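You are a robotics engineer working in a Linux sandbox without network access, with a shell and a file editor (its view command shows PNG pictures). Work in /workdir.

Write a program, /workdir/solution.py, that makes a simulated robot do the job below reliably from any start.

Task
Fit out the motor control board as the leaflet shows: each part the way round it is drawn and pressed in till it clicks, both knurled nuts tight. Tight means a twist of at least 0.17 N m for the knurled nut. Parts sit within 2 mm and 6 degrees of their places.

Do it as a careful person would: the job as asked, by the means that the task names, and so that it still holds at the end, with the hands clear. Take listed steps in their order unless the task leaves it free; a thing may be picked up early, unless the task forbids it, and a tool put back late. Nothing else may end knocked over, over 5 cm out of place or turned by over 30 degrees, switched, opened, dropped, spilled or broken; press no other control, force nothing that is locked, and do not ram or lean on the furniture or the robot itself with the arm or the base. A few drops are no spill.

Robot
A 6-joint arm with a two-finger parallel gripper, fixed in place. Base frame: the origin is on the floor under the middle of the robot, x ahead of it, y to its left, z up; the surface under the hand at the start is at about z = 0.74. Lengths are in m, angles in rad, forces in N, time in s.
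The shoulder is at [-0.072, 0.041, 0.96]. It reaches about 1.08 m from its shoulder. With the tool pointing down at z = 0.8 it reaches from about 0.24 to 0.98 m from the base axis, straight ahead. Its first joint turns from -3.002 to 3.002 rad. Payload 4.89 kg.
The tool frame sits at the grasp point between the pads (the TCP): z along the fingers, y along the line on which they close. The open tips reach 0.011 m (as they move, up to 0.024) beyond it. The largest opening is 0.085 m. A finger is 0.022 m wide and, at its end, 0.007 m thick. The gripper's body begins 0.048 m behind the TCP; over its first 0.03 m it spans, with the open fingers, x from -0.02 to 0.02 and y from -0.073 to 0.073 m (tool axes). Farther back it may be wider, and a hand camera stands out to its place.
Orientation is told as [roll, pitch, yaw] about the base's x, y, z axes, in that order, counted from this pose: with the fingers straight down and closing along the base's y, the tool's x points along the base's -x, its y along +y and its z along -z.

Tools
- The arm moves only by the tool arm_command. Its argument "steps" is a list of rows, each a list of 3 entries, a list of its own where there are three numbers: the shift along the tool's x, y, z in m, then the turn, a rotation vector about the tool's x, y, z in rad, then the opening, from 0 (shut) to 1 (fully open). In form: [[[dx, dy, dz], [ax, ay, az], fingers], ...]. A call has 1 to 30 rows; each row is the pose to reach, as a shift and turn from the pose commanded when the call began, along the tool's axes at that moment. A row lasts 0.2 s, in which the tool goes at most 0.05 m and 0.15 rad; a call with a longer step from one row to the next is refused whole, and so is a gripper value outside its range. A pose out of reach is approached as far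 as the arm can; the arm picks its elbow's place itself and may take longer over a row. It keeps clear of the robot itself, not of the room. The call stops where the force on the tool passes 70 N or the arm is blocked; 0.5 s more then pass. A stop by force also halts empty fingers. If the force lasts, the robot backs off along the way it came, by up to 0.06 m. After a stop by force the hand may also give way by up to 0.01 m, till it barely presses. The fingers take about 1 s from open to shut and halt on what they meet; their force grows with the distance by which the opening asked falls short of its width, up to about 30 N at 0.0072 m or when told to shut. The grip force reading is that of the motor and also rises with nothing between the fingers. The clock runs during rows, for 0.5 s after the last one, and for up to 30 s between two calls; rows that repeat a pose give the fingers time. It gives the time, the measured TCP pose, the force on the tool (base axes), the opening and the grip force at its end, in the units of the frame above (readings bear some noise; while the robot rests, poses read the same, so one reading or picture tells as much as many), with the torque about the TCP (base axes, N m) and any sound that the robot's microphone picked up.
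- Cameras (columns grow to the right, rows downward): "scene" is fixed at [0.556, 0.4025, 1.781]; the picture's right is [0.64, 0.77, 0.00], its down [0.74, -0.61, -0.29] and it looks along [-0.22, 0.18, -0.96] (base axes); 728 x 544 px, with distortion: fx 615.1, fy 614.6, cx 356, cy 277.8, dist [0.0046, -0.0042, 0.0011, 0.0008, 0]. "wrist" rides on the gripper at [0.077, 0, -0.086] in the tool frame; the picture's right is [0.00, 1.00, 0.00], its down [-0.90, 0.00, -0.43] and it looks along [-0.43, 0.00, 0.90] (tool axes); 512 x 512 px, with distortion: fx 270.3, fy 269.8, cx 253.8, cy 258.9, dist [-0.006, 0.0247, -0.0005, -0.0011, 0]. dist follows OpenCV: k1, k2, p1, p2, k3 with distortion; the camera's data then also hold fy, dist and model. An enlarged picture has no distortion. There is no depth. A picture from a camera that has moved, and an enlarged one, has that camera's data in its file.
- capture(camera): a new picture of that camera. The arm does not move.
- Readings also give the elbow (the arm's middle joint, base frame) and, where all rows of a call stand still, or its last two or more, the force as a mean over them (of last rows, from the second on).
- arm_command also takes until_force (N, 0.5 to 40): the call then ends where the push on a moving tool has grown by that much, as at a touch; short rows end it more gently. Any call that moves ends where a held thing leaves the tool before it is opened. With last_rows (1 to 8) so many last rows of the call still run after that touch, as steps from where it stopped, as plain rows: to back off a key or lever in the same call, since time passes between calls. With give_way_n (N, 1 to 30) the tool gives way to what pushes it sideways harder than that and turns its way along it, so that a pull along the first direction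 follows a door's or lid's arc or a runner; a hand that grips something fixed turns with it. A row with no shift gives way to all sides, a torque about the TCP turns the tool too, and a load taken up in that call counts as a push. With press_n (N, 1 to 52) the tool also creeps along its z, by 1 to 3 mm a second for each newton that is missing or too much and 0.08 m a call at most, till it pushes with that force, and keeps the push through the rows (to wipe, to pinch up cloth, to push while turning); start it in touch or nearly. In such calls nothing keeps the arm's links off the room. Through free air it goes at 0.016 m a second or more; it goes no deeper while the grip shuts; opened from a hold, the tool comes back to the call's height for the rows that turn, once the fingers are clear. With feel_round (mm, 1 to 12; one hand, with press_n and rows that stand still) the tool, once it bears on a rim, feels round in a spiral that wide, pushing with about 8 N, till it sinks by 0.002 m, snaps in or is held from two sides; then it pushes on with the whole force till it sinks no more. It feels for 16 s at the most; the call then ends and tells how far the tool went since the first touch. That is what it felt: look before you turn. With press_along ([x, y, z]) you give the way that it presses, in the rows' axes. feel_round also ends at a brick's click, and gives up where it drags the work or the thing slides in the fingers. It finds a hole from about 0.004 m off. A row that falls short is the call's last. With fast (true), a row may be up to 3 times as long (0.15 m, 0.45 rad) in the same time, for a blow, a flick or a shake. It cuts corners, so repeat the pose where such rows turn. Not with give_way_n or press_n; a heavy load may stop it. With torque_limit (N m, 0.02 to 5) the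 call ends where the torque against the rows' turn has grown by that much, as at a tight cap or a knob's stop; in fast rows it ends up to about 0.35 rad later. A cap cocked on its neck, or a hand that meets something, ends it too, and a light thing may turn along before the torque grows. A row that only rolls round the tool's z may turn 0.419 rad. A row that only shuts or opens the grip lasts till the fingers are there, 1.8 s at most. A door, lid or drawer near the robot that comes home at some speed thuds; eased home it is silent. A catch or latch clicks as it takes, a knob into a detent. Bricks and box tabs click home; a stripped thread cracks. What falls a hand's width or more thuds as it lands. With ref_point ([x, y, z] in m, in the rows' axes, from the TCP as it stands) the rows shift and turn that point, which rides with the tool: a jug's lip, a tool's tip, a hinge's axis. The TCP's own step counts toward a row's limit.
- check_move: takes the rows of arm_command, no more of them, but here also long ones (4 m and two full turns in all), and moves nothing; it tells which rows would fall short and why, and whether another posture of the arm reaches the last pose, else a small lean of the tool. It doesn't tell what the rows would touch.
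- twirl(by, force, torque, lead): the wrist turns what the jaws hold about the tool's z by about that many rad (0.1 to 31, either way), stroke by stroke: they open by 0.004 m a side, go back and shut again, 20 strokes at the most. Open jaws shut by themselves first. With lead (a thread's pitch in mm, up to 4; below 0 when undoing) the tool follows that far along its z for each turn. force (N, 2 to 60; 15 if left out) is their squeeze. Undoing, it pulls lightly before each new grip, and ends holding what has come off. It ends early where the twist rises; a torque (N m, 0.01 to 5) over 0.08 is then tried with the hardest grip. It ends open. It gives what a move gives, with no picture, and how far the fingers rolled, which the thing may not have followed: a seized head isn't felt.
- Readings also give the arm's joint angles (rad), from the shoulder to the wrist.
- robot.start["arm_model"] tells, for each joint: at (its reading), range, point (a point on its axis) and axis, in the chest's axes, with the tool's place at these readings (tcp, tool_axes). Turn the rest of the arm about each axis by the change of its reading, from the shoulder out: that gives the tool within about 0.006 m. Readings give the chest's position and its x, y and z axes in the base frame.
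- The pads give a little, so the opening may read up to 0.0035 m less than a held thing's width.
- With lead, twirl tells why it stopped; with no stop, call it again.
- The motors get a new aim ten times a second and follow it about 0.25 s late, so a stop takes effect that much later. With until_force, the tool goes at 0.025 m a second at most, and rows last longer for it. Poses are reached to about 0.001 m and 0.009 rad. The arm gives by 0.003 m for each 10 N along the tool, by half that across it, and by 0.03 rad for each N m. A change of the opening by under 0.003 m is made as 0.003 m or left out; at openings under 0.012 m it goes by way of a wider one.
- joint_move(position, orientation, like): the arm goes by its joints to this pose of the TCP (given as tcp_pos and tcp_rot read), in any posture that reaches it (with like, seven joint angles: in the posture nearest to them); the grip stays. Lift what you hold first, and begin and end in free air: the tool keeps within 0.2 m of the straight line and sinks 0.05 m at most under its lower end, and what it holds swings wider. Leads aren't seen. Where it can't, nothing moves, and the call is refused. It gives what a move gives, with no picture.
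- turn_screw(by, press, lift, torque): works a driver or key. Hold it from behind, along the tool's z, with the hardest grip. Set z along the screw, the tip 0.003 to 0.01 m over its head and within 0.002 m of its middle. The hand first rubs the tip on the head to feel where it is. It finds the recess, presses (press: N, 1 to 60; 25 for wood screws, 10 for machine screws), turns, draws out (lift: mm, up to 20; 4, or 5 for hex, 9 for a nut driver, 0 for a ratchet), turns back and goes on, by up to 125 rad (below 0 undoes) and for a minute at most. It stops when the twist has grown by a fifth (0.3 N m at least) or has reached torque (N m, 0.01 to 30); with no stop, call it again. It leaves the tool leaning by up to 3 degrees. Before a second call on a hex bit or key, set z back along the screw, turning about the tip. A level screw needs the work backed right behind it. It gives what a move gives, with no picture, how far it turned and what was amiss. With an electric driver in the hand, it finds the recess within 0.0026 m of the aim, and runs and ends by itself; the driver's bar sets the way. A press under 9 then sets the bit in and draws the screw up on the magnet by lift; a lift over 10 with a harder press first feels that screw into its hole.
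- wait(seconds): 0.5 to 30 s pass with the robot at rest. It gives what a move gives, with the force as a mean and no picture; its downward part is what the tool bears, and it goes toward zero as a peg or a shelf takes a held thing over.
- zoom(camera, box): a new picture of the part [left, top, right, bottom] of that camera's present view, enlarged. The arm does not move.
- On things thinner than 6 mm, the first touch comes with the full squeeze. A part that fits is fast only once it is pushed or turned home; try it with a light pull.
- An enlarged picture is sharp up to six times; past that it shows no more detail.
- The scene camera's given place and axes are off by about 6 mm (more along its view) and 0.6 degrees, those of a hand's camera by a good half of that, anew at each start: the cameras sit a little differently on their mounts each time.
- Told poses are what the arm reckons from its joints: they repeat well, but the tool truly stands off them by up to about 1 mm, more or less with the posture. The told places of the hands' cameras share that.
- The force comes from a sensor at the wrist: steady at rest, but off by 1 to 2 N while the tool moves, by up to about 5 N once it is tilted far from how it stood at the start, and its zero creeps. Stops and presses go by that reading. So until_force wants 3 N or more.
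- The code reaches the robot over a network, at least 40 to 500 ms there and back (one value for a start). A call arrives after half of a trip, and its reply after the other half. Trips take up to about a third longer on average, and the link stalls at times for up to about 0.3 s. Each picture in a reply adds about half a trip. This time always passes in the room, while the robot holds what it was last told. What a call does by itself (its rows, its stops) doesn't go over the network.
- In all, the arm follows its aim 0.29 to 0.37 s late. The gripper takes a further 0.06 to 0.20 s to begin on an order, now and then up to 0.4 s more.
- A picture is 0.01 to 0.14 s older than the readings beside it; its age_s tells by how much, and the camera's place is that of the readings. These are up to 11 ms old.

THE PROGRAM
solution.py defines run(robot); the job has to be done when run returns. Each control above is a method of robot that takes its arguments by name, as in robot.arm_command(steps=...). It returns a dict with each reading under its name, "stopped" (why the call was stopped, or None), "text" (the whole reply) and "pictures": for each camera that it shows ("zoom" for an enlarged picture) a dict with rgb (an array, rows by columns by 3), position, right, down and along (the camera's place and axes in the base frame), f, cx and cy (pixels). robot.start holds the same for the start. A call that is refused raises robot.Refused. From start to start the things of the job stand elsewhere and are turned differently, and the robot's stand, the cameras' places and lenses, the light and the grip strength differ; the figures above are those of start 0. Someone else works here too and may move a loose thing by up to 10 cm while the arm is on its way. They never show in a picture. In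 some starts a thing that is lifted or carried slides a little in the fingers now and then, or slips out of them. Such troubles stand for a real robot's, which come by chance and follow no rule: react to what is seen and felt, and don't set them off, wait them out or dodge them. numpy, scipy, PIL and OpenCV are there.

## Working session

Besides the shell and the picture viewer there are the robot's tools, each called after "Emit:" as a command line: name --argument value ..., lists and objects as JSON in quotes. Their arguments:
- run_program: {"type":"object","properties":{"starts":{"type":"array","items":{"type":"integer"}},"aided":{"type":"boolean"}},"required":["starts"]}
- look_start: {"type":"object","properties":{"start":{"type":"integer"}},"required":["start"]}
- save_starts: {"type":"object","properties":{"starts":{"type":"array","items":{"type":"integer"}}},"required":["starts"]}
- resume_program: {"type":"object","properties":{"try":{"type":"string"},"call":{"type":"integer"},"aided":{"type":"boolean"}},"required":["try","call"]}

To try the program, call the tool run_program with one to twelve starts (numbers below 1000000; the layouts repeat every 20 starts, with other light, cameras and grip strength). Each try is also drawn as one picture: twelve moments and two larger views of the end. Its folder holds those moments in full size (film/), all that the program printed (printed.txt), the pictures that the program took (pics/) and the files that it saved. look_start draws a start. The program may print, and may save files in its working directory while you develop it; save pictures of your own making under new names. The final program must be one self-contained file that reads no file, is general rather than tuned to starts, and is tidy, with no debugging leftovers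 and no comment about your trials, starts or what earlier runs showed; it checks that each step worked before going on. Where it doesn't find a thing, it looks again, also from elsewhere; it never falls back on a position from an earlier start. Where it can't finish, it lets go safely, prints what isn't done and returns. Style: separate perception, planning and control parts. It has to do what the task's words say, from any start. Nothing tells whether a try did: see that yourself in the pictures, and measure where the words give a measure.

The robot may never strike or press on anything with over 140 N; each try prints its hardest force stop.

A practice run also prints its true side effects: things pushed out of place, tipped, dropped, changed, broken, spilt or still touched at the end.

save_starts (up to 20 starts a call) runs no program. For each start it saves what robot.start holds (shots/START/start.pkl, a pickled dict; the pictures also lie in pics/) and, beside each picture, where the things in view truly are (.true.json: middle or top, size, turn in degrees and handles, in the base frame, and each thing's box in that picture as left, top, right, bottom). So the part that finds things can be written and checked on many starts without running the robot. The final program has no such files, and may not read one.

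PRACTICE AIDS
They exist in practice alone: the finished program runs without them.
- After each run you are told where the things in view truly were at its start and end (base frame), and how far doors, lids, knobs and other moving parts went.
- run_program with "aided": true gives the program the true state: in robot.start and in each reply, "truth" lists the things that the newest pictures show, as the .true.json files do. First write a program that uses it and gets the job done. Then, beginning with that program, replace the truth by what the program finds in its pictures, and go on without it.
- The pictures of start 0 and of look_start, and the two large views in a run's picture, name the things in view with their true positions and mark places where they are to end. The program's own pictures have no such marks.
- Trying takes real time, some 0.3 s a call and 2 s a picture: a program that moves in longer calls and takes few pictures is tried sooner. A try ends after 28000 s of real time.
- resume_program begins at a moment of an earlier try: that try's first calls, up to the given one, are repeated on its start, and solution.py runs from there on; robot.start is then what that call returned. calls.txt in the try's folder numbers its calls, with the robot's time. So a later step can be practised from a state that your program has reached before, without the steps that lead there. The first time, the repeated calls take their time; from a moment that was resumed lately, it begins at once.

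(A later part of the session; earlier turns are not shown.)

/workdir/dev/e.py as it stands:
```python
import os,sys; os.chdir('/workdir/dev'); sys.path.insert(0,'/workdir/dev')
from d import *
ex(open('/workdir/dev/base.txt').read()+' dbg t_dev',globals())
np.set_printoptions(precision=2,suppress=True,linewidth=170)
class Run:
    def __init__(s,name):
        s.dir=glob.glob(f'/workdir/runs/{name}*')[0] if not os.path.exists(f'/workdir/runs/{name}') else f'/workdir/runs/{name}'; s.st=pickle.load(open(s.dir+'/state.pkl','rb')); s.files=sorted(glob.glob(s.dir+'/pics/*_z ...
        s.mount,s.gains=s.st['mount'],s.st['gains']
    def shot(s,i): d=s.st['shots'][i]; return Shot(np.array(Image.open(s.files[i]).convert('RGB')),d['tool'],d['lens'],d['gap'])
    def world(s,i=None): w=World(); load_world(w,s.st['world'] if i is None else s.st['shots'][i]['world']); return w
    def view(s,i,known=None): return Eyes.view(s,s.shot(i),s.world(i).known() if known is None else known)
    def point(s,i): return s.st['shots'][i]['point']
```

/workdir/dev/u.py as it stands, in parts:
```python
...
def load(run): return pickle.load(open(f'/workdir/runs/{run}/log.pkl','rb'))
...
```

```bash
cd /workdir/dev; cat p9_hand.py
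```

```text
class Hand:
    """Takes a part, watches how it sits in the jaws, and lets it go. held is its pose in the tool's frame."""

    def __init__(self, arm, eyes, world):
        self.arm, self.eyes, self.world = arm, eyes, world
        self.kind, self.held, self.width = None, None, 0.0

    @property
    def part(self):
        return self.arm.tool @ self.held

    def take(self, thing, move):
        arm, planned, space = self.arm, thing.T, Space(self.world)
        arm.set_gap_freely(space, move.opening)
        arm.travel(space, shifted(planned @ move.hold, move.back * STAND_OFF))
        try:
            for short in (10 * MM, 0):
                self._sight(thing, planned, short > 0, move.goal.turns_left < AS_IT_LIES)
                self._approach(thing, move, short)
            arm.set_gap(0)
            note('gripped', arm.gap * 1e3, move.width * 1e3, str(arm.force))
            least = 0.5 * move.width if move.goal.turns_left >= AS_IT_LIES else move.width - 3.5 * MM
            if not least < arm.gap < move.width + 2.5 * MM:
                thing.doubt = 5 * MM
                raise Trouble("the jaws did not close on the part")
        except Trouble:
            arm.set_gap(move.opening)
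            arm.glide(shifted(planned @ move.hold, move.back * STAND_OFF), 8 * MM)
            raise
        off = apply(inv(thing.T @ move.hold), arm.measured()[:3, 3]) * [1, 0, 1]
        self.world.loose.remove(thing)
        self.kind, self.width = thing.kind, arm.gap
        self._hold(inv(move.hold @ pose(p=off)))
        arm.follow([shifted(arm.tool, up * EZ) for up in (*np.arange(2, 13, 2) * MM, 20 * MM, 30 * MM, LIFT, LIFT)])
        if not self.holding():
            raise Trouble("the part slipped from the fingers")
        if move.goal.turns_left < AS_IT_LIES:
            self.watch(leeway=0.6 * MM)

    def _sight(self, thing, planned, from_afar, way_round_matters):
        """Makes sure that a part lies as the move was planned for, and corrects its pose.

        From near by, the fingers may shade the part too much for that; a toppled nut is too faint for one picture.
        """
        kind = thing.kind
        if kind is NUT and thing.T[2, 2] < 0.3:
            return
        view = self.eyes.view(self.eyes.shoot(thing.middle, kind.shape.radius + 12 * MM), self.world.known(thing))
        fit, turned = fit_lying(kind, thing.T, view)
        seen = fit.edges > 0.66 and fit.colour > 0.6
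        if (turned and way_round_matters) if seen else (from_afar and fit.shown > 0.03):
            thing.doubt = 5 * MM
            raise Trouble("the part does not lie as it did")
        if not seen:
            return
        thing.T = pose(thing.T[:3, :3], fit.T[:3, 3]) if kind is NUT and thing.T[2, 2] > 0.995 else fit.T
        moved = np.linalg.norm(thing.middle - apply(planned, kind.shape.middle))
        if moved > 3 * MM or angle_between(thing.T, planned) > 7 * DEG:
            thing.doubt = 2 * MM
            raise Trouble("the part has shifted")

    def _approach(self, thing, move, short):
        """Feels the way to just short of the hold, or to it; round a thin part the tips go right down to the ground."""
        arm, target = self.arm, thing.T @ move.hold
        ground = apply(thing.T, thing.kind.shape.corners)[:, 2].min()
        grazing = not short and abs(finger_boxes(move.width).at(target).lowest() - ground) < 1.3 * MM
        if grazing:
            target = shifted(target, 0.5 * MM * EZ)
        touched = arm.feel(shifted(target, move.back * short), 4)
        if touched and distance_between(arm.tool, target) > 2 * MM:
            thing.doubt = 2 * MM
            raise Trouble("the fingers met something")
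        if grazing and not touched:
            arm.feel(shifted(target, -4.5 * MM * EZ), 3)
            note('graze', (arm.tool - target)[:3, 3])

    def _hold(self, held):
        self.held = held
        self.arm.load = Boxes.of(self.kind.shape.boxes).at(held)

    def holding(self):
        return self.kind is not None and self.arm.gap > max(0.3 * self.width, 0.3 * MM)

    def watch(self, radius=0.0, leeway=0.2 * MM):
        """Takes a picture of the held part, corrects its pose in the jaws, and returns the shot."""
        kind = self.kind
        if not self.holding():
            raise Trouble("the part slipped from the fingers")
        middle = apply(self.part, kind.shape.middle * [1, 1, 0.5])
        shot = self.eyes.shoot(middle, max(radius, kind.shape.radius + 15 * MM))
        fit = fit_in_jaws(kind, self.part, self.eyes.view(shot, self.world.known()), shot.tool, shot.gap, leeway)
        held = inv(shot.tool) @ fit.T
        note('watch', apply(held, kind.shape.middle) - apply(self.held, kind.shape.middle), str(rotvec(held[:3, :3] @ self.held[:3, :3].T) / DEG))
        if fit.edges < 0.6:
            raise Trouble("the part does not sit in the jaws as it should")
        self._hold(held)
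        return shot

    def carry(self, T):
        self.arm.travel(Space(self.world), T @ inv(self.held))

    def forget(self):
        self.kind, self.arm.load = None, Boxes.of([])

    def let_go(self, spare, way=EZ):
        """Opens the jaws and draws the hand back; returns the pose in which the part was left."""
        arm, part = self.arm, self.arm.measured() @ self.held
        arm.set_gap(opened(self.width, spare))
        self.forget()
        arm.follow([shifted(arm.tool, way * s) for s in np.array([3, 7, 12, 20, 30, 42, 42]) * MM])
        return part

    def set_down(self, goal, blind=False):
        """Lowers the part onto the table till it touches, and leaves it there."""
        arm, kind = self.arm, self.kind
        self.carry(shifted(goal.T, LIFT * EZ))
        if not blind:
            self.watch()
        above = shifted(goal.T, 10 * MM * EZ) @ inv(self.held)
        touched = arm.feel(above, 5)
        free = arm.rest()
        if not touched:
            arm.feel(shifted(above, (-30 if blind else -13) * MM * EZ), 3)
        early = (self.part - goal.T)[2, 3]
        note('down', touched, early * 1e3, str(arm.force - free))
        if early > 6 * MM and not blind:
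            self.world.spots = [spot for spot in self.world.spots if np.linalg.norm((spot - goal.T[:3, 3])[:2]) > 0.03]
            arm.shift(LIFT * EZ)
            raise Trouble("the spot is not free")
        arm.rest()
        arm.unload(free)
        self.let_go(8 * MM, unit(EZ - 0.5 * arm.tool[:3, 2]))
        thing = self.world.add(kind, goal.T)
        thing.doubt = 5 * MM * (blind or abs(early) > 2 * MM)


class Fitter:
    """Puts the held part into its place on the board, or into a holder."""
    SEARCH = np.array([0, 1.3, -1.3, 2.4, -2.4]) * MM
    HARDEST_IN_GRIP, HARDEST, LIGHTLY = 30, 45, 7
    TIGHTENING = (0.24,) * 5 + (0.21, 0.19)

    def __init__(self, arm, eyes, world, hand):
        self.arm, self.eyes, self.world, self.hand = arm, eyes, world, hand
        self.kind, self.fixture, self.place = None, None, None

    @property
    def seat(self):
        return self.fixture.T @ self.place

    @property
    def entry(self):
        """How high the part stands over its seat when it begins to go in."""
        return (POST_TOP * MM - self.place[2, 3] if self.kind in (BRIDGE, NUT) else 0.0) - self.kind.shape.low[2]

    def fit(self, goal):
        """Returns the part's pose in the fixture's frame once it is home."""
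        self.kind, self.fixture, self.place = self.hand.kind, goal.fixture, inv(goal.fixture.T) @ goal.T
        self.hand.carry(shifted(self.seat, HOVER * EZ))
        if self.kind is NUT:
            self._screw_on()
        elif self.kind is BRIDGE or self.fixture is not self.world.board:
            self._stand_in()
        else:
            self._plug_in()
        return self.place

    def press_again(self, kind, place, T):
        """Presses on a part that stands at T, loose in its place on the board."""
        self.kind, self.fixture, self.place = kind, self.world.board, place
        self._press_from_above(apply(inv(self.seat) @ T, kind.shape.corners)[:, 2].max() - kind.shape.high[2])

    def _height(self):
        return (self.arm.measured() @ self.hand.held - self.seat)[2, 3]

    def _locate(self, shot):
        """Brings the fixture's pose up to date from a shot; tells whether it was seen."""
        known = self.world.known(self.fixture, *map(self.world.fixtures.get, MATS))
        held = [(self.kind.shape, self.hand.part)] if self.hand.kind else []
        level = self.world.table + (0 if self.fixture is self.world.board else HOLDER_TOP) * MM
        fit = fit_fixture_closely(self.fixture, self.eyes.view(shot, known + held), level)
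        note('fixture', fit, (fit.T @ self.place - self.seat)[:3, 3])
        if fit.edges > 0.55:
            self.fixture.T = fit.T
        return fit.edges > 0.55

    def _aim(self):
        """The part's pose in its seat; where the hand has no room for that, tipped a little as a socket allows."""
        hand = self.hand
        axis, tip = self.arm.tool[:3, 1], apply(self.seat, self.kind.shape.low[2] * EZ)
        for degrees in (0, 2, -2, 4, -4, 6, -6):
            T = pose(p=tip) @ pose(rot(axis * degrees * DEG)) @ pose(p=-tip) @ self.seat
            if Space(self.world).room(T @ inv(hand.held), hand_boxes(hand.width), strain=30)[0] > -0.5 * MM:
                return T
        raise Trouble("the part sits too far askew in the jaws")

    def _line_up(self, aside):
        """Brings the part to just above its seat, by what the camera shows of both."""
        arm, hand = self.arm, self.hand
        for tries in range(4):
            if not self._locate(hand.watch(55 * MM)) and not tries and not aside:
                self.world.board.doubt = 1 * MM
                raise Trouble(f"the {self.fixture.kind.name} does not lie as it did")
            if self.kind is NUT:
                self.place = pose(rot(EZ * yaw_of(inv(self.fixture.T) @ hand.part)), self.place[:3, 3])
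            sight = unit((self.seat[:3, 3] - apply(arm.tool, MOUNT[:3, 3])) * [1, 1, 0])
            above = shifted(self._aim(), (self.entry + 3 * MM) * EZ + aside * sight)
            off = distance_between(above, hand.part) + 0.05 * angle_between(above, hand.part)
            if off > 8 * MM:
                arm.glide(shifted(above, 7 * MM * EZ) @ inv(hand.held), 10 * MM, 0)
            if arm.glide(above @ inv(hand.held), 3 * MM, settle=2, until_force=6) or off < 1.5 * MM:
                return

    def _push(self, most, height, deepest):
        """Pushes down harder and harder, yielding sideways; tells whether there was a click.

        It gives up where the part bears on a rim, sinks deeper than its seat, or takes the most force.
        """
        arm = self.arm
        free, heard = arm.rest(), len(arm.sounds)
        arm.feel(shifted(arm.tool, (deepest - height()) * EZ), 3)
        arm.rest()
        first = height()
        for _ in range(40):
            push = arm.force - free
            note('  press', height() * 1e3, str(push), arm.sounds[-1])
            on_rim = first > self.entry - 1 * MM and push[2] > 18 and first - height() < 0.6 * MM and self.hand.kind
            if "snap" in "".join(arm.sounds[heard:]) or on_rim or push[2] > most or height() < deepest + 0.5 * MM:
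                break
            arm.shift(push * [0.35, 0.35, 0] * arm.GIVE - 1.3 * MM * EZ, settle=2)
        arm.unload(free)
        return "snap" in "".join(arm.sounds[heard:])

    def _gauge(self, highest):
        """How high the camera shows the part, at its higher end, over its seat; None if it is not seen there."""
        shot = self.eyes.shoot(apply(self.seat, self.kind.shape.middle), max(45 * MM, self.kind.shape.radius + 15 * MM))
        if self.fixture is self.world.board:
            self._locate(shot)
        fit = fit_over_seat(self.kind, self.seat, self.eyes.view(shot, self.world.known()), (0, highest / 2, highest))
        return fit and (fit.T - self.seat)[2, 3] + max(abs(fit.T[2, 0]) - 2 * DEG, 0) * self.kind.shape.high[0]

    def _back_out(self):
        self.arm.shift((self.entry + 4 * MM - min(self._height(), 0)) * EZ, 3 * MM, settle=1)

    def _leave(self, height):
        """Gives up on a part that has been let go over its seat, so that it is looked for and taken anew."""
        self.world.add(self.kind, shifted(self.seat, (height or 0) * EZ)).doubt = 2 * MM
        raise Trouble(f"the {self.kind.name} is not home")

    def _plug_in(self):
        for aside in self.SEARCH:
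            self._line_up(aside)
            clicked = self._push(self.HARDEST_IN_GRIP, self._height, -2.5 * MM)
            height = 0.0 if clicked else self._gauge(self.entry) if self._height() < self.entry - 1.5 * MM else None
            if height is not None and height < self.entry - 1.5 * MM:
                break
            self._back_out()
        else:
            raise Trouble("the socket was not found")
        self.hand.let_go(5 * MM)
        height = self._gauge(self.entry)
        for _ in range(2):
            if height is not None and (height > 1.7 * MM or not clicked):
                with suppress(Trouble):
                    clicked = self._press_from_above(height) or clicked
                height = self._gauge(self.entry)
        if not (clicked if height is None else height < (3 if clicked else 1.2) * MM):
            self._leave(height)

    def _press_from_above(self, height):
        """Presses the part home with the shut finger tips."""
        arm, corners = self.arm, self.kind.shape.corners
        top = corners[corners[:, 2] > corners[:, 2].max() - 0.5 * MM]
        point = (top.min(0) + top.max(0)) / 2 * [1, 0.5, 1] + finger_tip(0) * EZ
        tools = [self.seat @ pose(rot(EZ * a * DEG) @ DOWN, point) for a in (90, 270, 0, 180, 45, 135, 225, 315)]
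        space, hand = Space(self.world), hand_boxes(0)
        room = np.minimum(*(space.room([shifted(tool, up * EZ) for tool in tools], hand, 4 * MM)
                            for up in (0, 25 * MM)))
        note('press room', room.max() * 1e3)
        if room.max() < -1 * MM:
            raise Trouble(f"there is no room to press on the {self.kind.name}")
        tool = tools[room.argmax()]
        space.boxes += Thing(self.kind, shifted(self.seat, height * EZ)).boxes()
        arm.travel(space, shifted(tool, 35 * MM * EZ))
        arm.set_gap(0)
        arm.glide(shifted(tool, (height + 4 * MM) * EZ), 6 * MM, settle=0)
        clicked = self._push(self.HARDEST, lambda: (arm.measured() - tool)[2, 3], -4 * MM)
        arm.shift(40 * MM * EZ, 10 * MM)
        arm.set_gap(40 * MM)
        return clicked

    def _stand_in(self):
        for aside in self.SEARCH * (0.6 if self.kind is BRIDGE else 1):
            self._line_up(aside)
            self._push(self.LIGHTLY, self._height, -1.5 * MM)
            if self._height() < 2.2 * MM:
                break
            self._back_out()
        else:
            raise Trouble("the part does not go in")
        self.hand.let_go(5 * MM)
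        height = self._gauge(self.entry)
        if height is None or height > 1.8 * MM:
            self._leave(height)

    def _screw_on(self):
        arm = self.arm
        for aside in self.SEARCH * 0.6:
            self._line_up(aside)
            self._push(3, self._height, 0)
            if self._height() < self.entry - 3 * MM:
                break
            self._back_out()
        else:
            raise Trouble("the nut does not go onto its post")
        for again in (False, True):
            tight, grip = self._tighten(), arm.tool
            self.hand.let_go(12 * MM)
            height = self._gauge(6 * MM)
            if tight and (height or 0) < 3 * MM:
                return
            if not tight and (height is None or height > 4.5 * MM):
                self._leave(height)
            if again or arm.feel(grip):
                raise Stuck("a nut does not screw down tight")

    def _tighten(self):
        """Twirls the nut down its post; tells whether the twist rose to the torque asked for."""
        for torque in self.TIGHTENING:
            text = self.arm.twirl(by=25, force=15, torque=torque, lead=1.0)
            note('twirl', self._height() * 1e3, text[text.find('fingers rolled'):].replace('\n', ' / ')[:300])
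            if self.arm.gap < self.hand.width:
                break
            if "rose to the torque" in text:
                return True
        return False
```

```bash
cd /workdir; sed -n 1,5p runs/031_start111/calls.txt; wc -l runs/031_start111/calls.txt; ls runs/031_start111/pics | wc -l; grep -n -i "until_force" runs/031_start111/calls.txt | wc -l; cat dev/pics.py; cat dev/fr.py
```

```text
1 0.1 s capture
2 4.5 s arm_command
3 4.7 s zoom
4 8.0 s arm_command
5 8.2 s zoom
1453 runs/031_start111/calls.txt
778
0
import glob,cv2,numpy as np,sys
run,lo,hi=sys.argv[1],int(sys.argv[2]),int(sys.argv[3]); size=int(sys.argv[4]) if len(sys.argv)>4 else 200
num=lambda x:int(x.split('/')[-1].split('_')[0])
f=[x for x in sorted(glob.glob(f'/workdir/runs/{run}/pics/*.png'),key=num) if lo<=num(x)<=hi]; print(len(f))
cols=1600//size
ims=[cv2.putText(cv2.resize(cv2.imread(x),(size,size),interpolation=cv2.INTER_AREA),str(num(x)),(2,14),0,.5,(0,255,255),1) for x in f]
ims+=[ims[0]*0]*(-len(ims)%cols)
cv2.imwrite(sys.argv[5] if len(sys.argv)>5 else '/tmp/a.png',np.vstack([np.hstack(ims[i:i+cols]) for i in range(0,len(ims),cols)]))
exec(open('/workdir/dev/e.py').read())
import json
class FRun:
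    """a run of the final build, from its pictures alone"""
    def __init__(s,name,x,y,deg):
        s.dir=f'/workdir/runs/{name}'; num=lambda f:int(os.path.basename(f).split('_')[0])
        s.files={num(f):f for f in sorted(glob.glob(s.dir+'/pics/*_zoom.png'),key=num)}; s.ids=list(s.files)
        cachef=f'/tmp/cal_{name}.pkl'
        if os.path.exists(cachef): s.mount,s.gains,s.board=pickle.load(open(cachef,'rb')); return
        k=next(k for k in range(len(s.ids)) if np.allclose(s.shot(s.ids[k]).tool,s.shot(s.ids[k+1]).tool,atol=4e-4))
        fly=s.ids[:k-4]; boards=[i for i in s.ids[k-4:k]]
        s.mount,s.gains=MOUNT,balance([s.shot(i).rgb for i in fly if i not in boards])
        s.mount,s.board=calibrate(MOUNT,flat_pose([x,y,.74],deg*DEG),[s.view(i) for i in boards],[s.view(i,gap=.05) for i in s.ids[k:k+2]],.05)
        pickle.dump((s.mount,s.gains,s.board),open(cachef,'wb'))
    def shot(s,i,gap=FULL_GAP):
        j=json.load(open(s.files[i][:-4]+'.json'))
        return Shot(np.array(Image.open(s.files[i]).convert('RGB')),camera_pose(j)@inv(MOUNT),(j['f'],j['cx'],j['cy']),gap)
    def view(s,i,known=(),gap=FULL_GAP): return Eyes.view(s,s.shot(i,gap),known)
```

```bash
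cd /workdir/dev; cat pa_job.py; cat p7_arm.py
```

```text
class Job:
    """Works through the leaflet's steps, and sets things right where a move goes wrong."""
    MOVES = 20

    def __init__(self, robot):
        self.world, self.arm = World(), Arm(robot)
        self.eyes = Eyes(robot, self.arm, self.world)
        self.survey = Survey(self.arm, self.eyes, self.world)
        self.hand = Hand(self.arm, self.eyes, self.world)
        self.fitter = Fitter(self.arm, self.eyes, self.world, self.hand)
        self.shunned = []

    def look_round(self):
        self.survey.find_fixtures()
        self.survey.find_parts(PART_KINDS, (0.16, 0.16))
        self.world.spots = self.survey.free_spots()

    def fit_parts(self):
        first = 0
        for step in STEPS:
            numbers, first = range(first, first + len(step)), first + len(step)
            for number in (*numbers, *numbers):
                self._fill(number)
            if step[-1][0] in (RELAY, NUT):
                self._review()
            if len(self.world.seated) < first:
                return

    def _review(self):
        """Sets right any part that has been knocked since it went in: by pressing it, or else by fitting it anew."""
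        world = self.world
        amiss = self.survey.review_board()
        for number, T in amiss.items():
            kind, place = PLACES[number][0], world.seated.pop(number)
            print(f"The {kind.name} is no longer home.")
            with suppress(*MISHAPS):
                self.fitter.press_again(kind, place, T)
            world.seated[number] = place
        for number, T in self.survey.review_board().items() if amiss else ():
            del world.seated[number]
            world.add(PLACES[number][0], T).doubt = 2 * MM
            self._fill(number)

    def _fill(self, number):
        """Moves a part, time and again, till it is in the place of this number."""
        self.shunned, troubles = [], 0
        for _ in range(self.MOVES):
            if number in self.world.seated:
                return
            try:
                self._move(number)
            except MISHAPS as trouble:
                print(f"Trouble with the {PLACES[number][0].name}: {trouble}.")
                note('TROUBLE', last_error())
                troubles += 1
                if troubles % 4 == 0:
                    self.world.board.doubt = 1 * MM
                with suppress(*MISHAPS):
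                    self._recover()

    def _move(self, number):
        world, (kind, place) = self.world, PLACES[number]
        if self.hand.kind:
            self._recover()
        for thing in [thing for thing in world.loose if thing.doubt and thing.kind is kind]:
            self.survey.look_again(thing)
        if not any(thing.kind is kind for thing in world.loose):
            self.survey.find_parts([kind], (0.16, 0.3, 0.16, 0.4))
        if not any(thing.kind is kind for thing in world.loose):
            raise Stuck(f"no {kind.name} is to be found")
        thing, move = self._choose(kind, place)
        note('====', number, thing.kind.name, 'lean %.0f %.0f' % tuple(np.sign(a[2, 0]) * lean_of(a) / DEG for a in (thing.T @ move.hold, move.goal.T @ move.hold)), 'left', move.goal.turns_left, bool(move.goal.fixture), move.width * 1e3, move.opening * 1e3, move.cost)
        self.shunned.append(thing.T @ move.hold)
        self.hand.take(thing, move)
        if move.goal.fixture is None:
            self.hand.set_down(move.goal, blind=move.goal.turns_left >= AS_IT_LIES)
        elif move.goal.fixture is world.board:
            world.seated[number] = self.fitter.fit(move.goal)
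        else:
            world.add(kind, move.goal.fixture.T @ self.fitter.fit(move.goal))

    def _choose(self, kind, place):
        """The best next move: of a part of this kind if there is one, or else of what is in its way."""
        world = self.world
        parts = [thing for thing in world.loose if thing.kind is kind]
        others = [thing for thing in world.loose if thing.kind is not kind]
        on_board = [thing for thing in others
                    if np.all(np.abs(apply(inv(world.board.T), thing.middle)) < BOARD.shape.high)]
        beside = [thing for thing in others if any(np.linalg.norm(thing.middle - part.middle) < 0.08 for part in parts)]
        for things, way in ((parts, MovePlanner.plan), (on_board, MovePlanner.relocate),
                            (parts, MovePlanner.relocate), (beside, MovePlanner.relocate)):
            moves = [(thing, way(MovePlanner(world, thing, place, self.shunned))) for thing in things]
            moves = [(thing, move) for thing, move in moves if move]
            if moves:
                return min(moves, key=lambda row: row[1].cost)
        for thing in parts:
            thing.doubt = 2 * MM
        raise Trouble(f"there is no way to take the {kind.name}")

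    def _recover(self):
        """Gets the hand free and empty, and finds again what may have moved."""
        arm, hand, world = self.arm, self.hand, self.world
        kind, point = hand.kind, arm.tool[:3, 3]
        if kind and not hand.holding():
            hand.forget()
        self._rise()
        if world.board.doubt:
            self.survey.find_fixtures_again()
        if hand.kind:
            goal = MovePlanner(world, Thing(kind, hand.part), np.eye(4)).put_away(inv(hand.held), hand.width)
            if goal is None:
                raise Trouble("there is no free spot")
            hand.set_down(goal, blind=True)
        elif kind:
            arm.set_gap(FULL_GAP)
            self.survey.find_near(point, kind)

    def _rise(self):
        """Lifts the hand clear of the board's tallest parts."""
        arm = self.arm
        lack = self.world.table + (POST_TOP + 12) * MM - arm.boxes().at(arm.tool).lowest()
        if lack > 0:
            arm.shift(lack * EZ, 5 * MM, until_force=20)

    def withdraw(self):
        """Puts down whatever is still in the hand, and takes the hand away from the work."""
        arm = self.arm
        arm.deadline = np.inf
        for _ in range(3):
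            if self.hand.kind:
                with suppress(*MISHAPS):
                    self._recover()
        with suppress(Trouble):
            self._rise()
            inward = unit((SHOULDER_POINT - arm.tool[:3, 3]) * [1, 1, 0])
            arm.travel(Space(self.world), shifted(arm.tool, 0.08 * (inward + EZ)))

    def undone(self):
        return [kind.name for number, (kind, _) in enumerate(PLACES) if number not in self.world.seated]


# ======================================================================================
# Control: the arm, the cameras and the order of the work.
# ======================================================================================

class Trouble(Exception):
    """A step did not go as it should; the caller tries it another way."""


class Knock(Trouble):
    """The hand met something on a way that was thought to be clear."""


class Stuck(Exception):
    """The job cannot go on."""


# A fit that breaks down on a poor picture is dealt with like any other trouble.
MISHAPS = (Trouble, ValueError, cv2.error)


def call(robot, control, **arguments):
    """Calls one of the robot's controls."""
    try:
        return getattr(robot, control)(**arguments)
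    except robot.Refused as refusal:
        raise Trouble(f"the robot refused a call: {refusal}") from refusal


class Arm:
    """Moves the tool along lists of poses. tool is where it would stand if nothing pushed on it."""
    GIVE = 0.4 * MM
    PATIENCE = 6000

    def __init__(self, robot):
        self.robot, self.reading = robot, robot.start
        self.tool, self.opening = self.measured(), FULL_GAP
        self.load = Boxes.of([])
        self.sounds = []
        self.deadline = robot.start["clock"] + self.PATIENCE

    def measured(self):
        return pose(Rotation.from_euler("xyz", self.reading["tcp_rot"]).as_matrix() @ DOWN, self.reading["tcp_pos"])

    @property
    def gap(self):
        return self.reading["finger_gap"]

    @property
    def force(self):
        return np.array(self.reading.get("mean force", self.reading["contact_force"]))

    def boxes(self):
        return hand_boxes(max(self.gap, self.opening)) + self.load

    def _keep(self, reading):
        self.reading = reading
        self.sounds.append(str(reading.get("heard", "")))
        return reading["stopped"] or ("a pose is out of reach" if "out of reach" in reading["text"] else None)

    def follow(self, poses, **options):
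        """Runs through the poses; returns why the robot stopped early, or None."""
        for first in range(0, len(poses), 30):
            part = poses[first:first + 30]
            local = inv(self.tool) @ np.array(part)
            steps = [[T[:3, 3].tolist(), rotvec(T[:3, :3]).tolist(), self.opening / FULL_GAP] for T in local]
            stopped = self._keep(call(self.robot, "arm_command", steps=steps, **options))
            self.tool = self.measured() if stopped else part[-1]
            if stopped and "left the tool" in stopped:
                raise Trouble("the part slipped from the fingers")
            if stopped:
                return stopped
        return None

    def glide(self, target, step=0.02, settle=1, **options):
        return self.follow(line(self.tool, target, step) + [target] * settle, **options)

    def shift(self, by, step=0.02, settle=0, **options):
        return self.glide(shifted(self.tool, by), step, settle, **options)

    def feel(self, target, force=4.0):
        """Goes slowly to a pose, more slowly at the end; tells whether something is in the way."""
        for again in range(4):
            start, way = self.tool, (target - self.tool)[:3, 3]
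            near = shifted(target, -unit(way) * min(6 * MM, np.linalg.norm(way)))
            poses = line(start, near, (1 if again else 4) * MM, 0.03) + line(near, target, 1 * MM)
            if not self.follow(poses, until_force=force):
                return False
            if again and distance_between(start, self.tool) < 0.8 * MM:
                break
        return True

    def rest(self):
        """Stands still for a moment; returns the force on the tool."""
        self.follow([self.tool] * 3)
        return self.force

    def unload(self, free):
        """Backs off till the force on the tool is about what it was in free air."""
        for _ in range(4):
            push = self.force - free
            if np.linalg.norm(push) < 1.5:
                break
            self.shift(push * [0.4, 0.4, 0.9] * self.GIVE, settle=2)

    def set_gap(self, opening):
        self.opening = min(opening, FULL_GAP)
        self.rest()

    def set_gap_freely(self, space, opening):
        """Sets the opening of the empty hand, having risen till nothing is in the fingers' way."""
        if abs(self.gap - opening) > 1 * MM:
            stroke = hand_boxes(max(self.gap, opening), min(self.gap, opening))
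            tools = [shifted(self.tool, up * MM * EZ) for up in range(0, 70, 10)]
            first = np.argmax(space.room(tools, stroke, 4 * MM, 30).round(4))
            if first:
                self.travel(space, tools[first])
            self.set_gap(opening)

    def twirl(self, **options):
        self._keep(call(self.robot, "twirl", **options))
        self.tool, self.opening = self.measured(), self.gap
        return self.reading["text"]

    def travel(self, space, target):
        """Goes to a pose on a way that is clear."""
        if self.reading["clock"] > self.deadline:
            raise Stuck("the work takes too long")
        way = plan_way(space, self.tool, target, self.boxes())
        if way is None:
            raise Trouble("no clear way")
        stopped = self.follow(way + [target])
        reached = self.measured()
        if stopped or distance_between(reached, target) > 4 * MM or angle_between(reached, target) > 0.03:
            self.tool = reached
            if stopped and "force" in stopped:
                raise Knock(stopped)
            raise Trouble(stopped or "the arm fell short")


@dataclass
class Shot:
    rgb: np.ndarray
    tool: np.ndarray
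    lens: tuple
    gap: float


def camera_pose(picture):
    U, _, V = np.linalg.svd(np.c_[picture["right"], picture["down"], picture["along"]])
    return pose(U @ V, picture["position"])


class Eyes:
    """Takes pictures, and brings the hand camera to where it sees a point."""

    def __init__(self, robot, arm, world):
        self.robot, self.arm, self.world = robot, arm, world
        self.mount, self.gains = MOUNT, None
        picture = robot.start["pictures"]["wrist"]
        self.lens, self.width = (picture["f"], picture["cx"], picture["cy"]), len(picture["rgb"])

    def scene(self):
        picture = call(self.robot, "capture", camera="scene")["pictures"]["scene"]
        rgb = picture["rgb"]
        return View(rgb * balance([rgb]), camera_pose(picture), picture["f"], picture["cx"], picture["cy"])

    def shoot(self, point, radius):
        """An enlarged picture of what lies within a radius of a point."""
        view = View(np.zeros((1, 1, 3)), self.arm.tool @ self.mount, *self.lens)
        half = int(np.clip(radius * view.f / view.to_camera(point)[2], self.width / 12 + 1, self.width / 2))
        middle = np.clip(np.round(view.project(point)), half, self.width - half).astype(int)
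        box = np.r_[middle - half, middle + half].tolist()
        picture = call(self.robot, "zoom", camera="wrist", box=box)["pictures"]["zoom"]
        self.arm.tool = camera_pose(picture) @ inv(MOUNT)
        return Shot(picture["rgb"], self.arm.tool, (picture["f"], picture["cx"], picture["cy"]), self.arm.gap)

    def view(self, shot, known=(), mount=None):
        gap = round(shot.gap, 3)
        return View(shot.rgb * self.gains, shot.tool @ (self.mount if mount is None else mount), *shot.lens,
                    [(hand_shape(gap), shot.tool), (pads_shape(gap), shot.tool)], known)

    def look(self, point, radius, distance, count=1, lean=33, headroom=0.035, taken=()):
        """Shots of a point from up to so many sides."""
        space, shots = Space(self.world, headroom=headroom), []
        eyes = [apply(shot.tool, self.mount[:3, 3]) for shot in taken]
        frame = max(0.12, 0.75 - 1.3 * radius / distance)
        for _ in range(count + 2):
            tool = plan_look(space, self.mount, self.arm.tool, point, distance, eyes, (lean,), frame, self.arm.boxes())
            if tool is None or len(shots) == count:
                break
            eyes.append(apply(tool, self.mount[:3, 3]))
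            try:
                self.arm.travel(space, tool)
                shots.append(self.shoot(point, radius))
            except Knock:
                break
            except Trouble:
                continue
        return shots
```

```bash
cd /workdir; python3 - <<'E'
import json,glob,os,numpy as np
num=lambda f:int(os.path.basename(f).split('_')[0])
fs=sorted(glob.glob('runs/031_start111/pics/*_zoom.json'),key=num)
calls=open('runs/031_start111/calls.txt').read().splitlines()
print(json.load(open(fs[0])).keys())
prev=None
out=[]
for f in fs:
    j=json.load(open(f))
    out.append((num(f),np.round(j['position'],3).tolist(),np.round(j['along'],2).tolist()))
print(len(out))
for o in out[::3]: print(o)
E
tail -3 runs/031_start111/calls.txt
```

```text
dict_keys(['position', 'right', 'down', 'along', 'f', 'cx', 'cy', 'age_s'])
386
(3, [0.553, -0.075, 1.169], [0.43, -0.0, -0.9])
(11, [0.758, 0.191, 1.169], [0.02, 0.13, -0.99])
(18, [0.558, -0.55, 1.17], [0.02, 0.13, -0.99])
(26, [0.619, -0.318, 0.987], [0.11, 0.63, -0.76])
(37, [0.806, -0.151, 0.929], [-0.77, -0.28, -0.57])
(44, [0.371, -0.6, 0.95], [0.15, 0.06, -0.99])
(52, [0.718, -0.422, 0.912], [-0.61, -0.22, -0.76])
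(61, [0.634, 0.148, 0.912], [0.65, 0.0, -0.76])
(69, [0.647, -0.598, 0.913], [0.5, -0.42, -0.76])
(77, [0.749, -0.57, 0.913], [0.11, 0.64, -0.76])
(85, [0.88, -0.532, 0.933], [-0.12, -0.04, -0.99])
(95, [0.673, 0.063, 0.912], [0.61, -0.22, -0.76])
(102, [0.476, 0.081, 0.912], [0.11, -0.64, -0.76])
(109, [0.706, -0.101, 0.913], [-0.32, 0.56, -0.76])
(117, [0.782, -0.05, 0.913], [-0.65, -0.0, -0.76])
(125, [0.597, 0.152, 0.912], [0.61, -0.22, -0.76])
(132, [0.42, 0.145, 0.913], [0.11, -0.64, -0.76])
(139, [0.586, -0.036, 0.913], [-0.32, 0.56, -0.76])
(149, [0.572, 0.078, 0.913], [-0.61, 0.22, -0.76])
(155, [0.796, 0.045, 0.913], [-0.11, 0.64, -0.76])
(163, [0.724, -0.682, 0.913], [-0.43, -0.0, -0.9])
(170, [0.624, -0.305, 0.913], [-0.22, -0.37, -0.9])
(178, [0.722, 0.078, 0.904], [-0.03, 0.47, -0.88])
(196, [0.408, -0.2, 0.918], [0.37, -0.21, -0.9])
(204, [0.644, -0.227, 0.934], [-0.0, 0.42, -0.91])
(231, [0.414, 0.175, 0.852], [0.57, -0.66, -0.5])
(240, [0.463, -0.262, 0.926], [0.2, 0.32, -0.93])
(258, [0.5, -0.198, 0.923], [-0.24, -0.41, -0.88])
(274, [0.584, -0.238, 0.909], [-0.5, -0.42, -0.76])
(284, [0.548, -0.273, 0.904], [-0.38, 0.21, -0.9])
(312, [0.643, -0.101, 0.921], [0.0, -0.44, -0.9])
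(322, [0.493, 0.13, 0.839], [-0.03, -0.86, -0.5])
(338, [0.501, -0.199, 0.892], [-0.23, -0.4, -0.88])
(356, [0.547, -0.278, 0.918], [-0.38, 0.21, -0.9])
(365, [0.645, -0.133, 0.934], [-0.0, -0.44, -0.9])
(391, [0.496, 0.139, 0.937], [0.25, 0.33, -0.91])
(399, [0.542, -0.132, 0.843], [-0.42, -0.73, -0.54])
(417, [0.41, -0.358, 0.81], [0.47, 0.84, -0.27])
(433, [0.547, -0.278, 0.873], [-0.38, 0.22, -0.9])
(442, [0.644, -0.165, 0.89], [0.01, -0.43, -0.9])
(468, [0.576, 0.058, 0.884], [0.44, 0.0, -0.9])
(477, [0.603, -0.147, 0.889], [0.47, -0.0, -0.88])
(499, [0.665, 0.0, 0.9], [0.4, 0.17, -0.9])
(518, [0.545, -0.276, 0.918], [-0.38, 0.21, -0.9])
(526, [0.683, -0.104, 0.935], [-0.0, -0.43, -0.9])
(550, [0.516, 0.028, 0.832], [0.7, -0.68, -0.24])
(558, [0.466, -0.258, 0.926], [0.13, 0.22, -0.97])
(575, [0.546, -0.278, 0.904], [-0.37, 0.21, -0.91])
(600, [0.684, -0.132, 0.922], [-0.01, -0.43, -0.9])
(615, [0.537, -0.092, 0.912], [-0.04, 0.83, -0.56])
(621, [0.524, -0.023, 0.937], [-0.0, 0.43, -0.9])
(631, [0.411, -0.357, 0.83], [0.45, 0.79, -0.42])
(648, [0.545, -0.277, 0.905], [-0.37, 0.2, -0.91])
(672, [0.682, -0.165, 0.922], [-0.0, -0.43, -0.9])
(681, [0.716, 0.053, 0.916], [-0.01, -0.43, -0.9])
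(701, [0.6, -0.144, 0.923], [-0.01, -0.43, -0.9])
(711, [0.715, -0.0, 0.917], [0.0, 0.42, -0.91])
(735, [0.6, -0.236, 0.925], [-0.0, 0.42, -0.91])
(748, [0.646, -0.586, 0.928], [0.36, -0.07, -0.93])
(772, [0.496, -0.293, 0.849], [0.89, -0.01, -0.45])
(781, [0.406, -0.333, 0.852], [0.76, 0.19, -0.62])
(800, [0.519, -0.417, 0.925], [0.57, 0.02, -0.82])
(814, [0.677, -0.379, 0.916], [-0.63, 0.13, -0.76])
(821, [0.581, -0.34, 0.885], [-0.0, -0.43, -0.9])
(832, [0.66, -0.481, 0.917], [-0.64, -0.1, -0.76])
(841, [0.493, -0.413, 0.911], [0.44, -0.01, -0.9])
(865, [0.743, -0.293, 0.919], [-0.44, -0.0, -0.9])
(888, [0.426, -0.329, 0.9], [0.39, 0.72, -0.57])
(895, [0.39, -0.161, 0.867], [0.6, -0.5, -0.62])
(903, [0.517, -0.411, 0.938], [0.58, -0.02, -0.82])
(918, [0.578, -0.493, 0.927], [0.0, 0.43, -0.9])
(930, [0.502, -0.345, 0.916], [-0.01, -0.65, -0.76])
(942, [0.527, -0.505, 0.916], [-0.09, 0.64, -0.76])
(948, [0.502, -0.41, 0.884], [0.43, -0.02, -0.9])
(959, [0.633, -0.503, 0.919], [-0.43, 0.01, -0.9])
(970, [0.58, -0.38, 1.168], [-0.02, -0.42, -0.91])
(976, [0.734, -0.616, 1.168], [-0.13, -0.02, -0.99])
(982, [0.539, -0.623, 1.169], [-0.38, -0.2, -0.9])
(988, [0.662, -0.348, 0.918], [-0.58, -0.3, -0.76])
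(996, [0.691, -0.417, 0.892], [-0.73, 0.02, -0.68])
(1006, [0.525, -0.323, 0.916], [0.43, -0.01, -0.9])
(1017, [0.473, -0.413, 0.918], [0.65, -0.02, -0.76])
(1024, [0.583, -0.311, 0.899], [-0.03, -0.71, -0.71])
(1035, [0.656, -0.482, 0.917], [0.03, 0.65, -0.76])
(1046, [0.578, -0.058, 1.166], [0.02, 0.43, -0.9])
(1053, [0.77, 0.19, 1.17], [0.01, 0.14, -0.99])
(1059, [0.521, 0.011, 1.167], [0.0, 0.13, -0.99])
(1065, [0.48, -0.377, 0.918], [0.57, 0.31, -0.76])
(1078, [0.683, -0.414, 0.916], [-0.65, 0.02, -0.76])
(1085, [0.502, -0.411, 0.928], [0.43, -0.01, -0.9])
(1095, [0.631, -0.322, 0.918], [0.09, -0.64, -0.76])
(1104, [0.582, -0.34, 0.886], [-0.01, -0.43, -0.9])
(1114, [0.658, -0.481, 0.917], [0.02, 0.65, -0.76])
(1124, [0.596, -0.053, 1.167], [0.01, 0.43, -0.9])
(1130, [0.767, 0.195, 1.167], [0.01, 0.13, -0.99])
(1137, [0.509, -0.053, 1.167], [0.01, 0.43, -0.9])
(1143, [0.562, -0.516, 0.918], [0.02, 0.65, -0.76])
(1150, [0.577, -0.463, 0.949], [0.01, 0.09, -1.0])
(1163, [0.502, -0.346, 0.917], [-0.02, -0.65, -0.76])
(1176, [0.677, -0.378, 0.916], [-0.82, -0.12, -0.57])
(1187, [0.599, -0.312, 0.917], [-0.03, -0.82, -0.57])
(1194, [0.47, -0.411, 0.897], [0.71, -0.02, -0.71])
(1205, [0.523, -0.038, 1.168], [0.43, -0.01, -0.9])
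(1212, [0.764, -0.588, 1.17], [-0.02, 0.13, -0.99])
(1218, [0.53, -0.231, 1.168], [-0.02, 0.13, -0.99])
(1224, [0.48, -0.378, 0.918], [0.62, 0.2, -0.76])
(1237, [0.683, -0.416, 0.917], [-0.65, 0.03, -0.76])
(1245, [0.582, -0.31, 0.898], [-0.03, -0.71, -0.7])
(1260, [0.671, -0.304, 0.918], [-0.23, -0.79, -0.57])
(1267, [0.583, -0.421, 0.914], [0.33, -0.06, -0.94])
(1283, [0.547, -0.28, 0.923], [-0.38, 0.22, -0.9])
(1291, [0.518, -0.288, 0.938], [0.44, 0.0, -0.9])
(1316, [0.526, -0.324, 0.917], [0.43, -0.0, -0.9])
(1323, [0.576, -0.493, 0.931], [0.02, 0.44, -0.9])
(1331, [0.685, -0.371, 0.936], [-0.01, 0.43, -0.9])
(1356, [0.659, -0.29, 0.945], [-0.0, 0.65, -0.76])
(1362, [0.517, -0.258, 0.945], [0.81, 0.14, -0.57])
(1369, [0.458, -0.485, 0.912], [0.17, -0.39, -0.9])
(1377, [0.644, -0.114, 0.957], [0.0, -0.43, -0.9])
(1396, [0.761, -0.667, 0.92], [-0.08, 0.43, -0.9])
(1406, [0.66, -0.301, 0.988], [0.41, -0.13, -0.9])
(1414, [0.804, -0.294, 0.912], [-0.65, -0.03, -0.76])
(1423, [0.617, -0.501, 0.902], [0.43, 0.13, -0.89])
(1445, [0.623, -0.05, 0.95], [0.11, -0.42, -0.9])
(1470, [0.544, -0.125, 0.828], [-0.45, -0.79, -0.42])
(1486, [0.519, -0.17, 0.865], [-0.21, -0.37, -0.9])
(1496, [0.645, -0.346, 0.921], [-0.0, 0.46, -0.89])
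(1517, [0.697, -0.27, 0.948], [-0.09, 0.14, -0.99])
(1523, [0.608, -0.418, 0.911], [0.37, 0.74, -0.57])
1451 3395.9 s arm_command
1452 3396.2 s zoom
1453 3400.0 s arm_command
```

```bash
cd /workdir/dev; python3 pics.py 031_start111 740 975 200
```

```text
55
```

View /tmp/a.png

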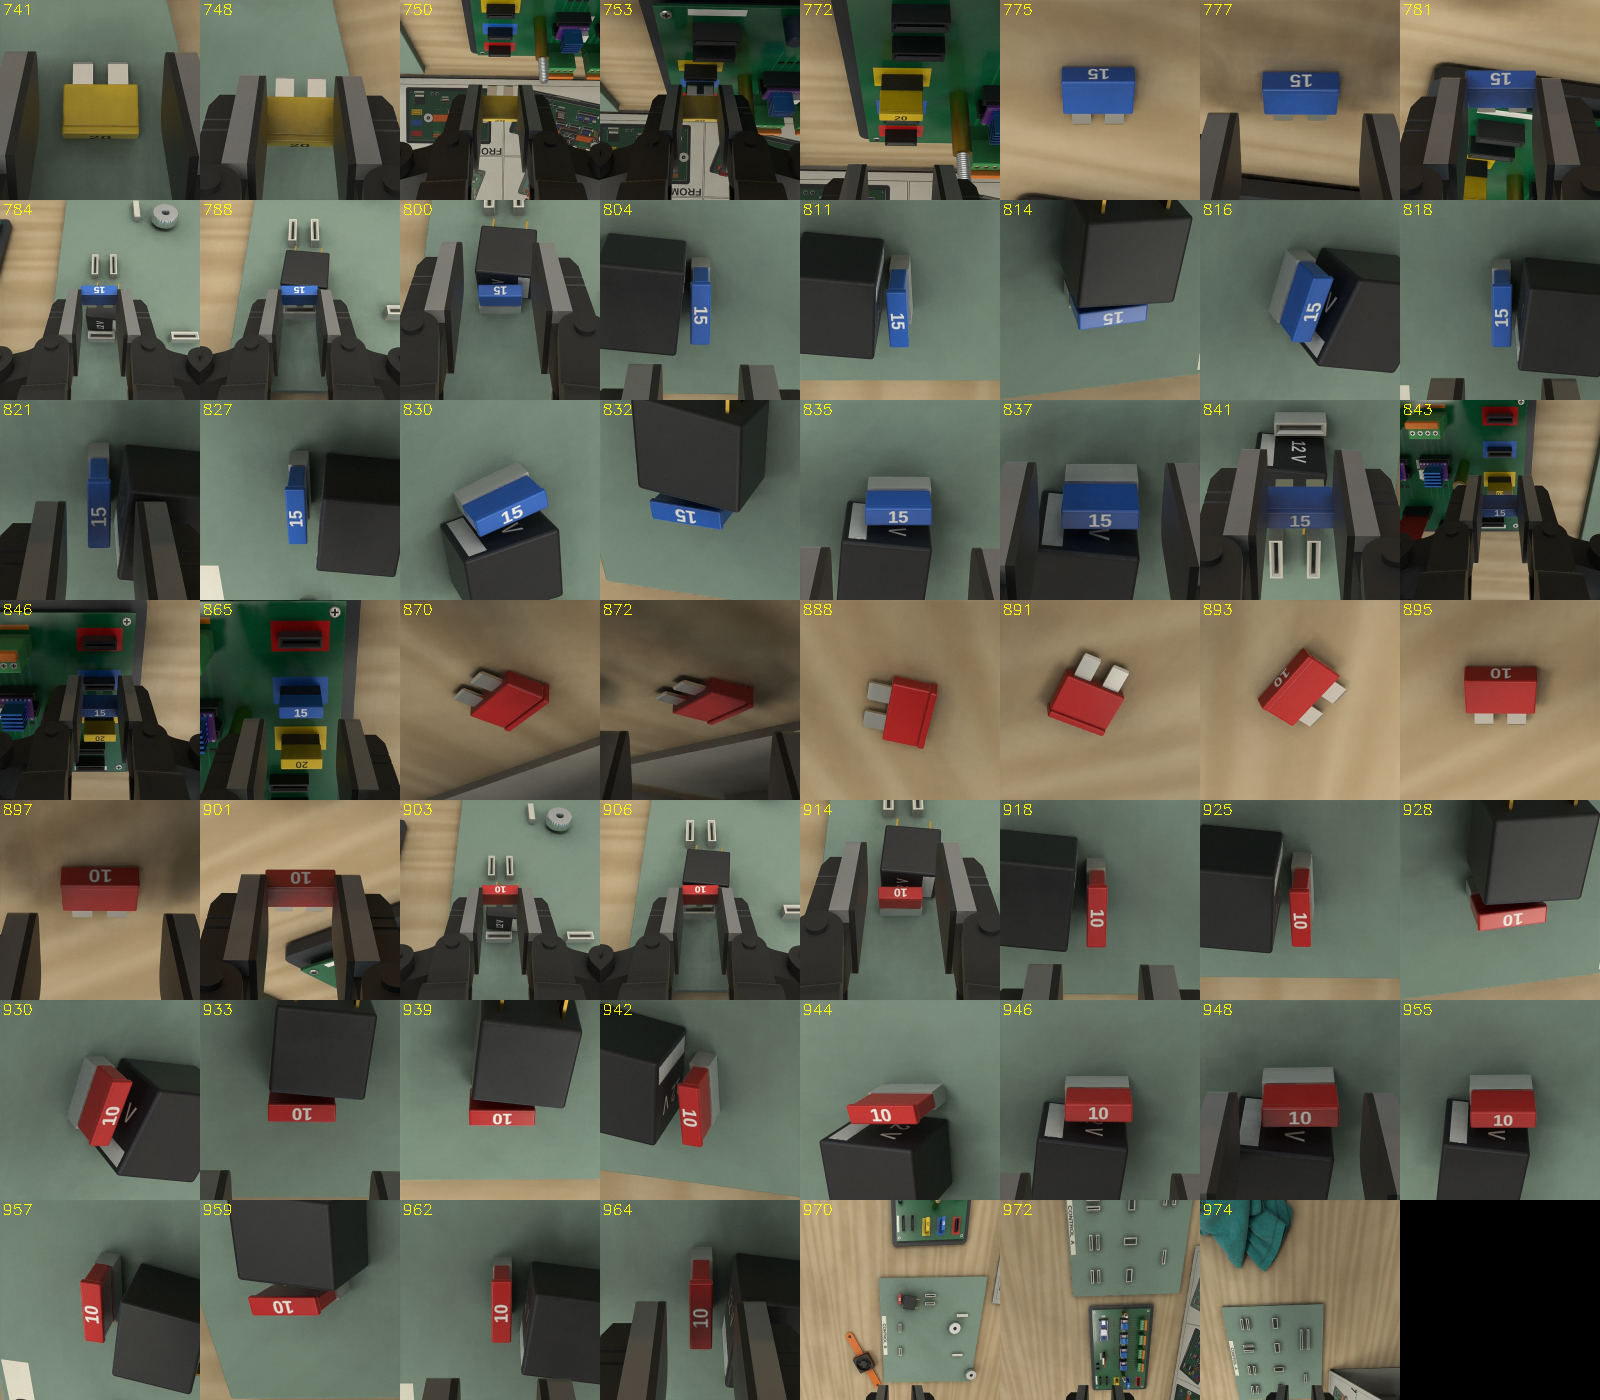

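```bash
cd /workdir/dev; python3 pics.py 031_start111 1 175 200
```

```text
66
```

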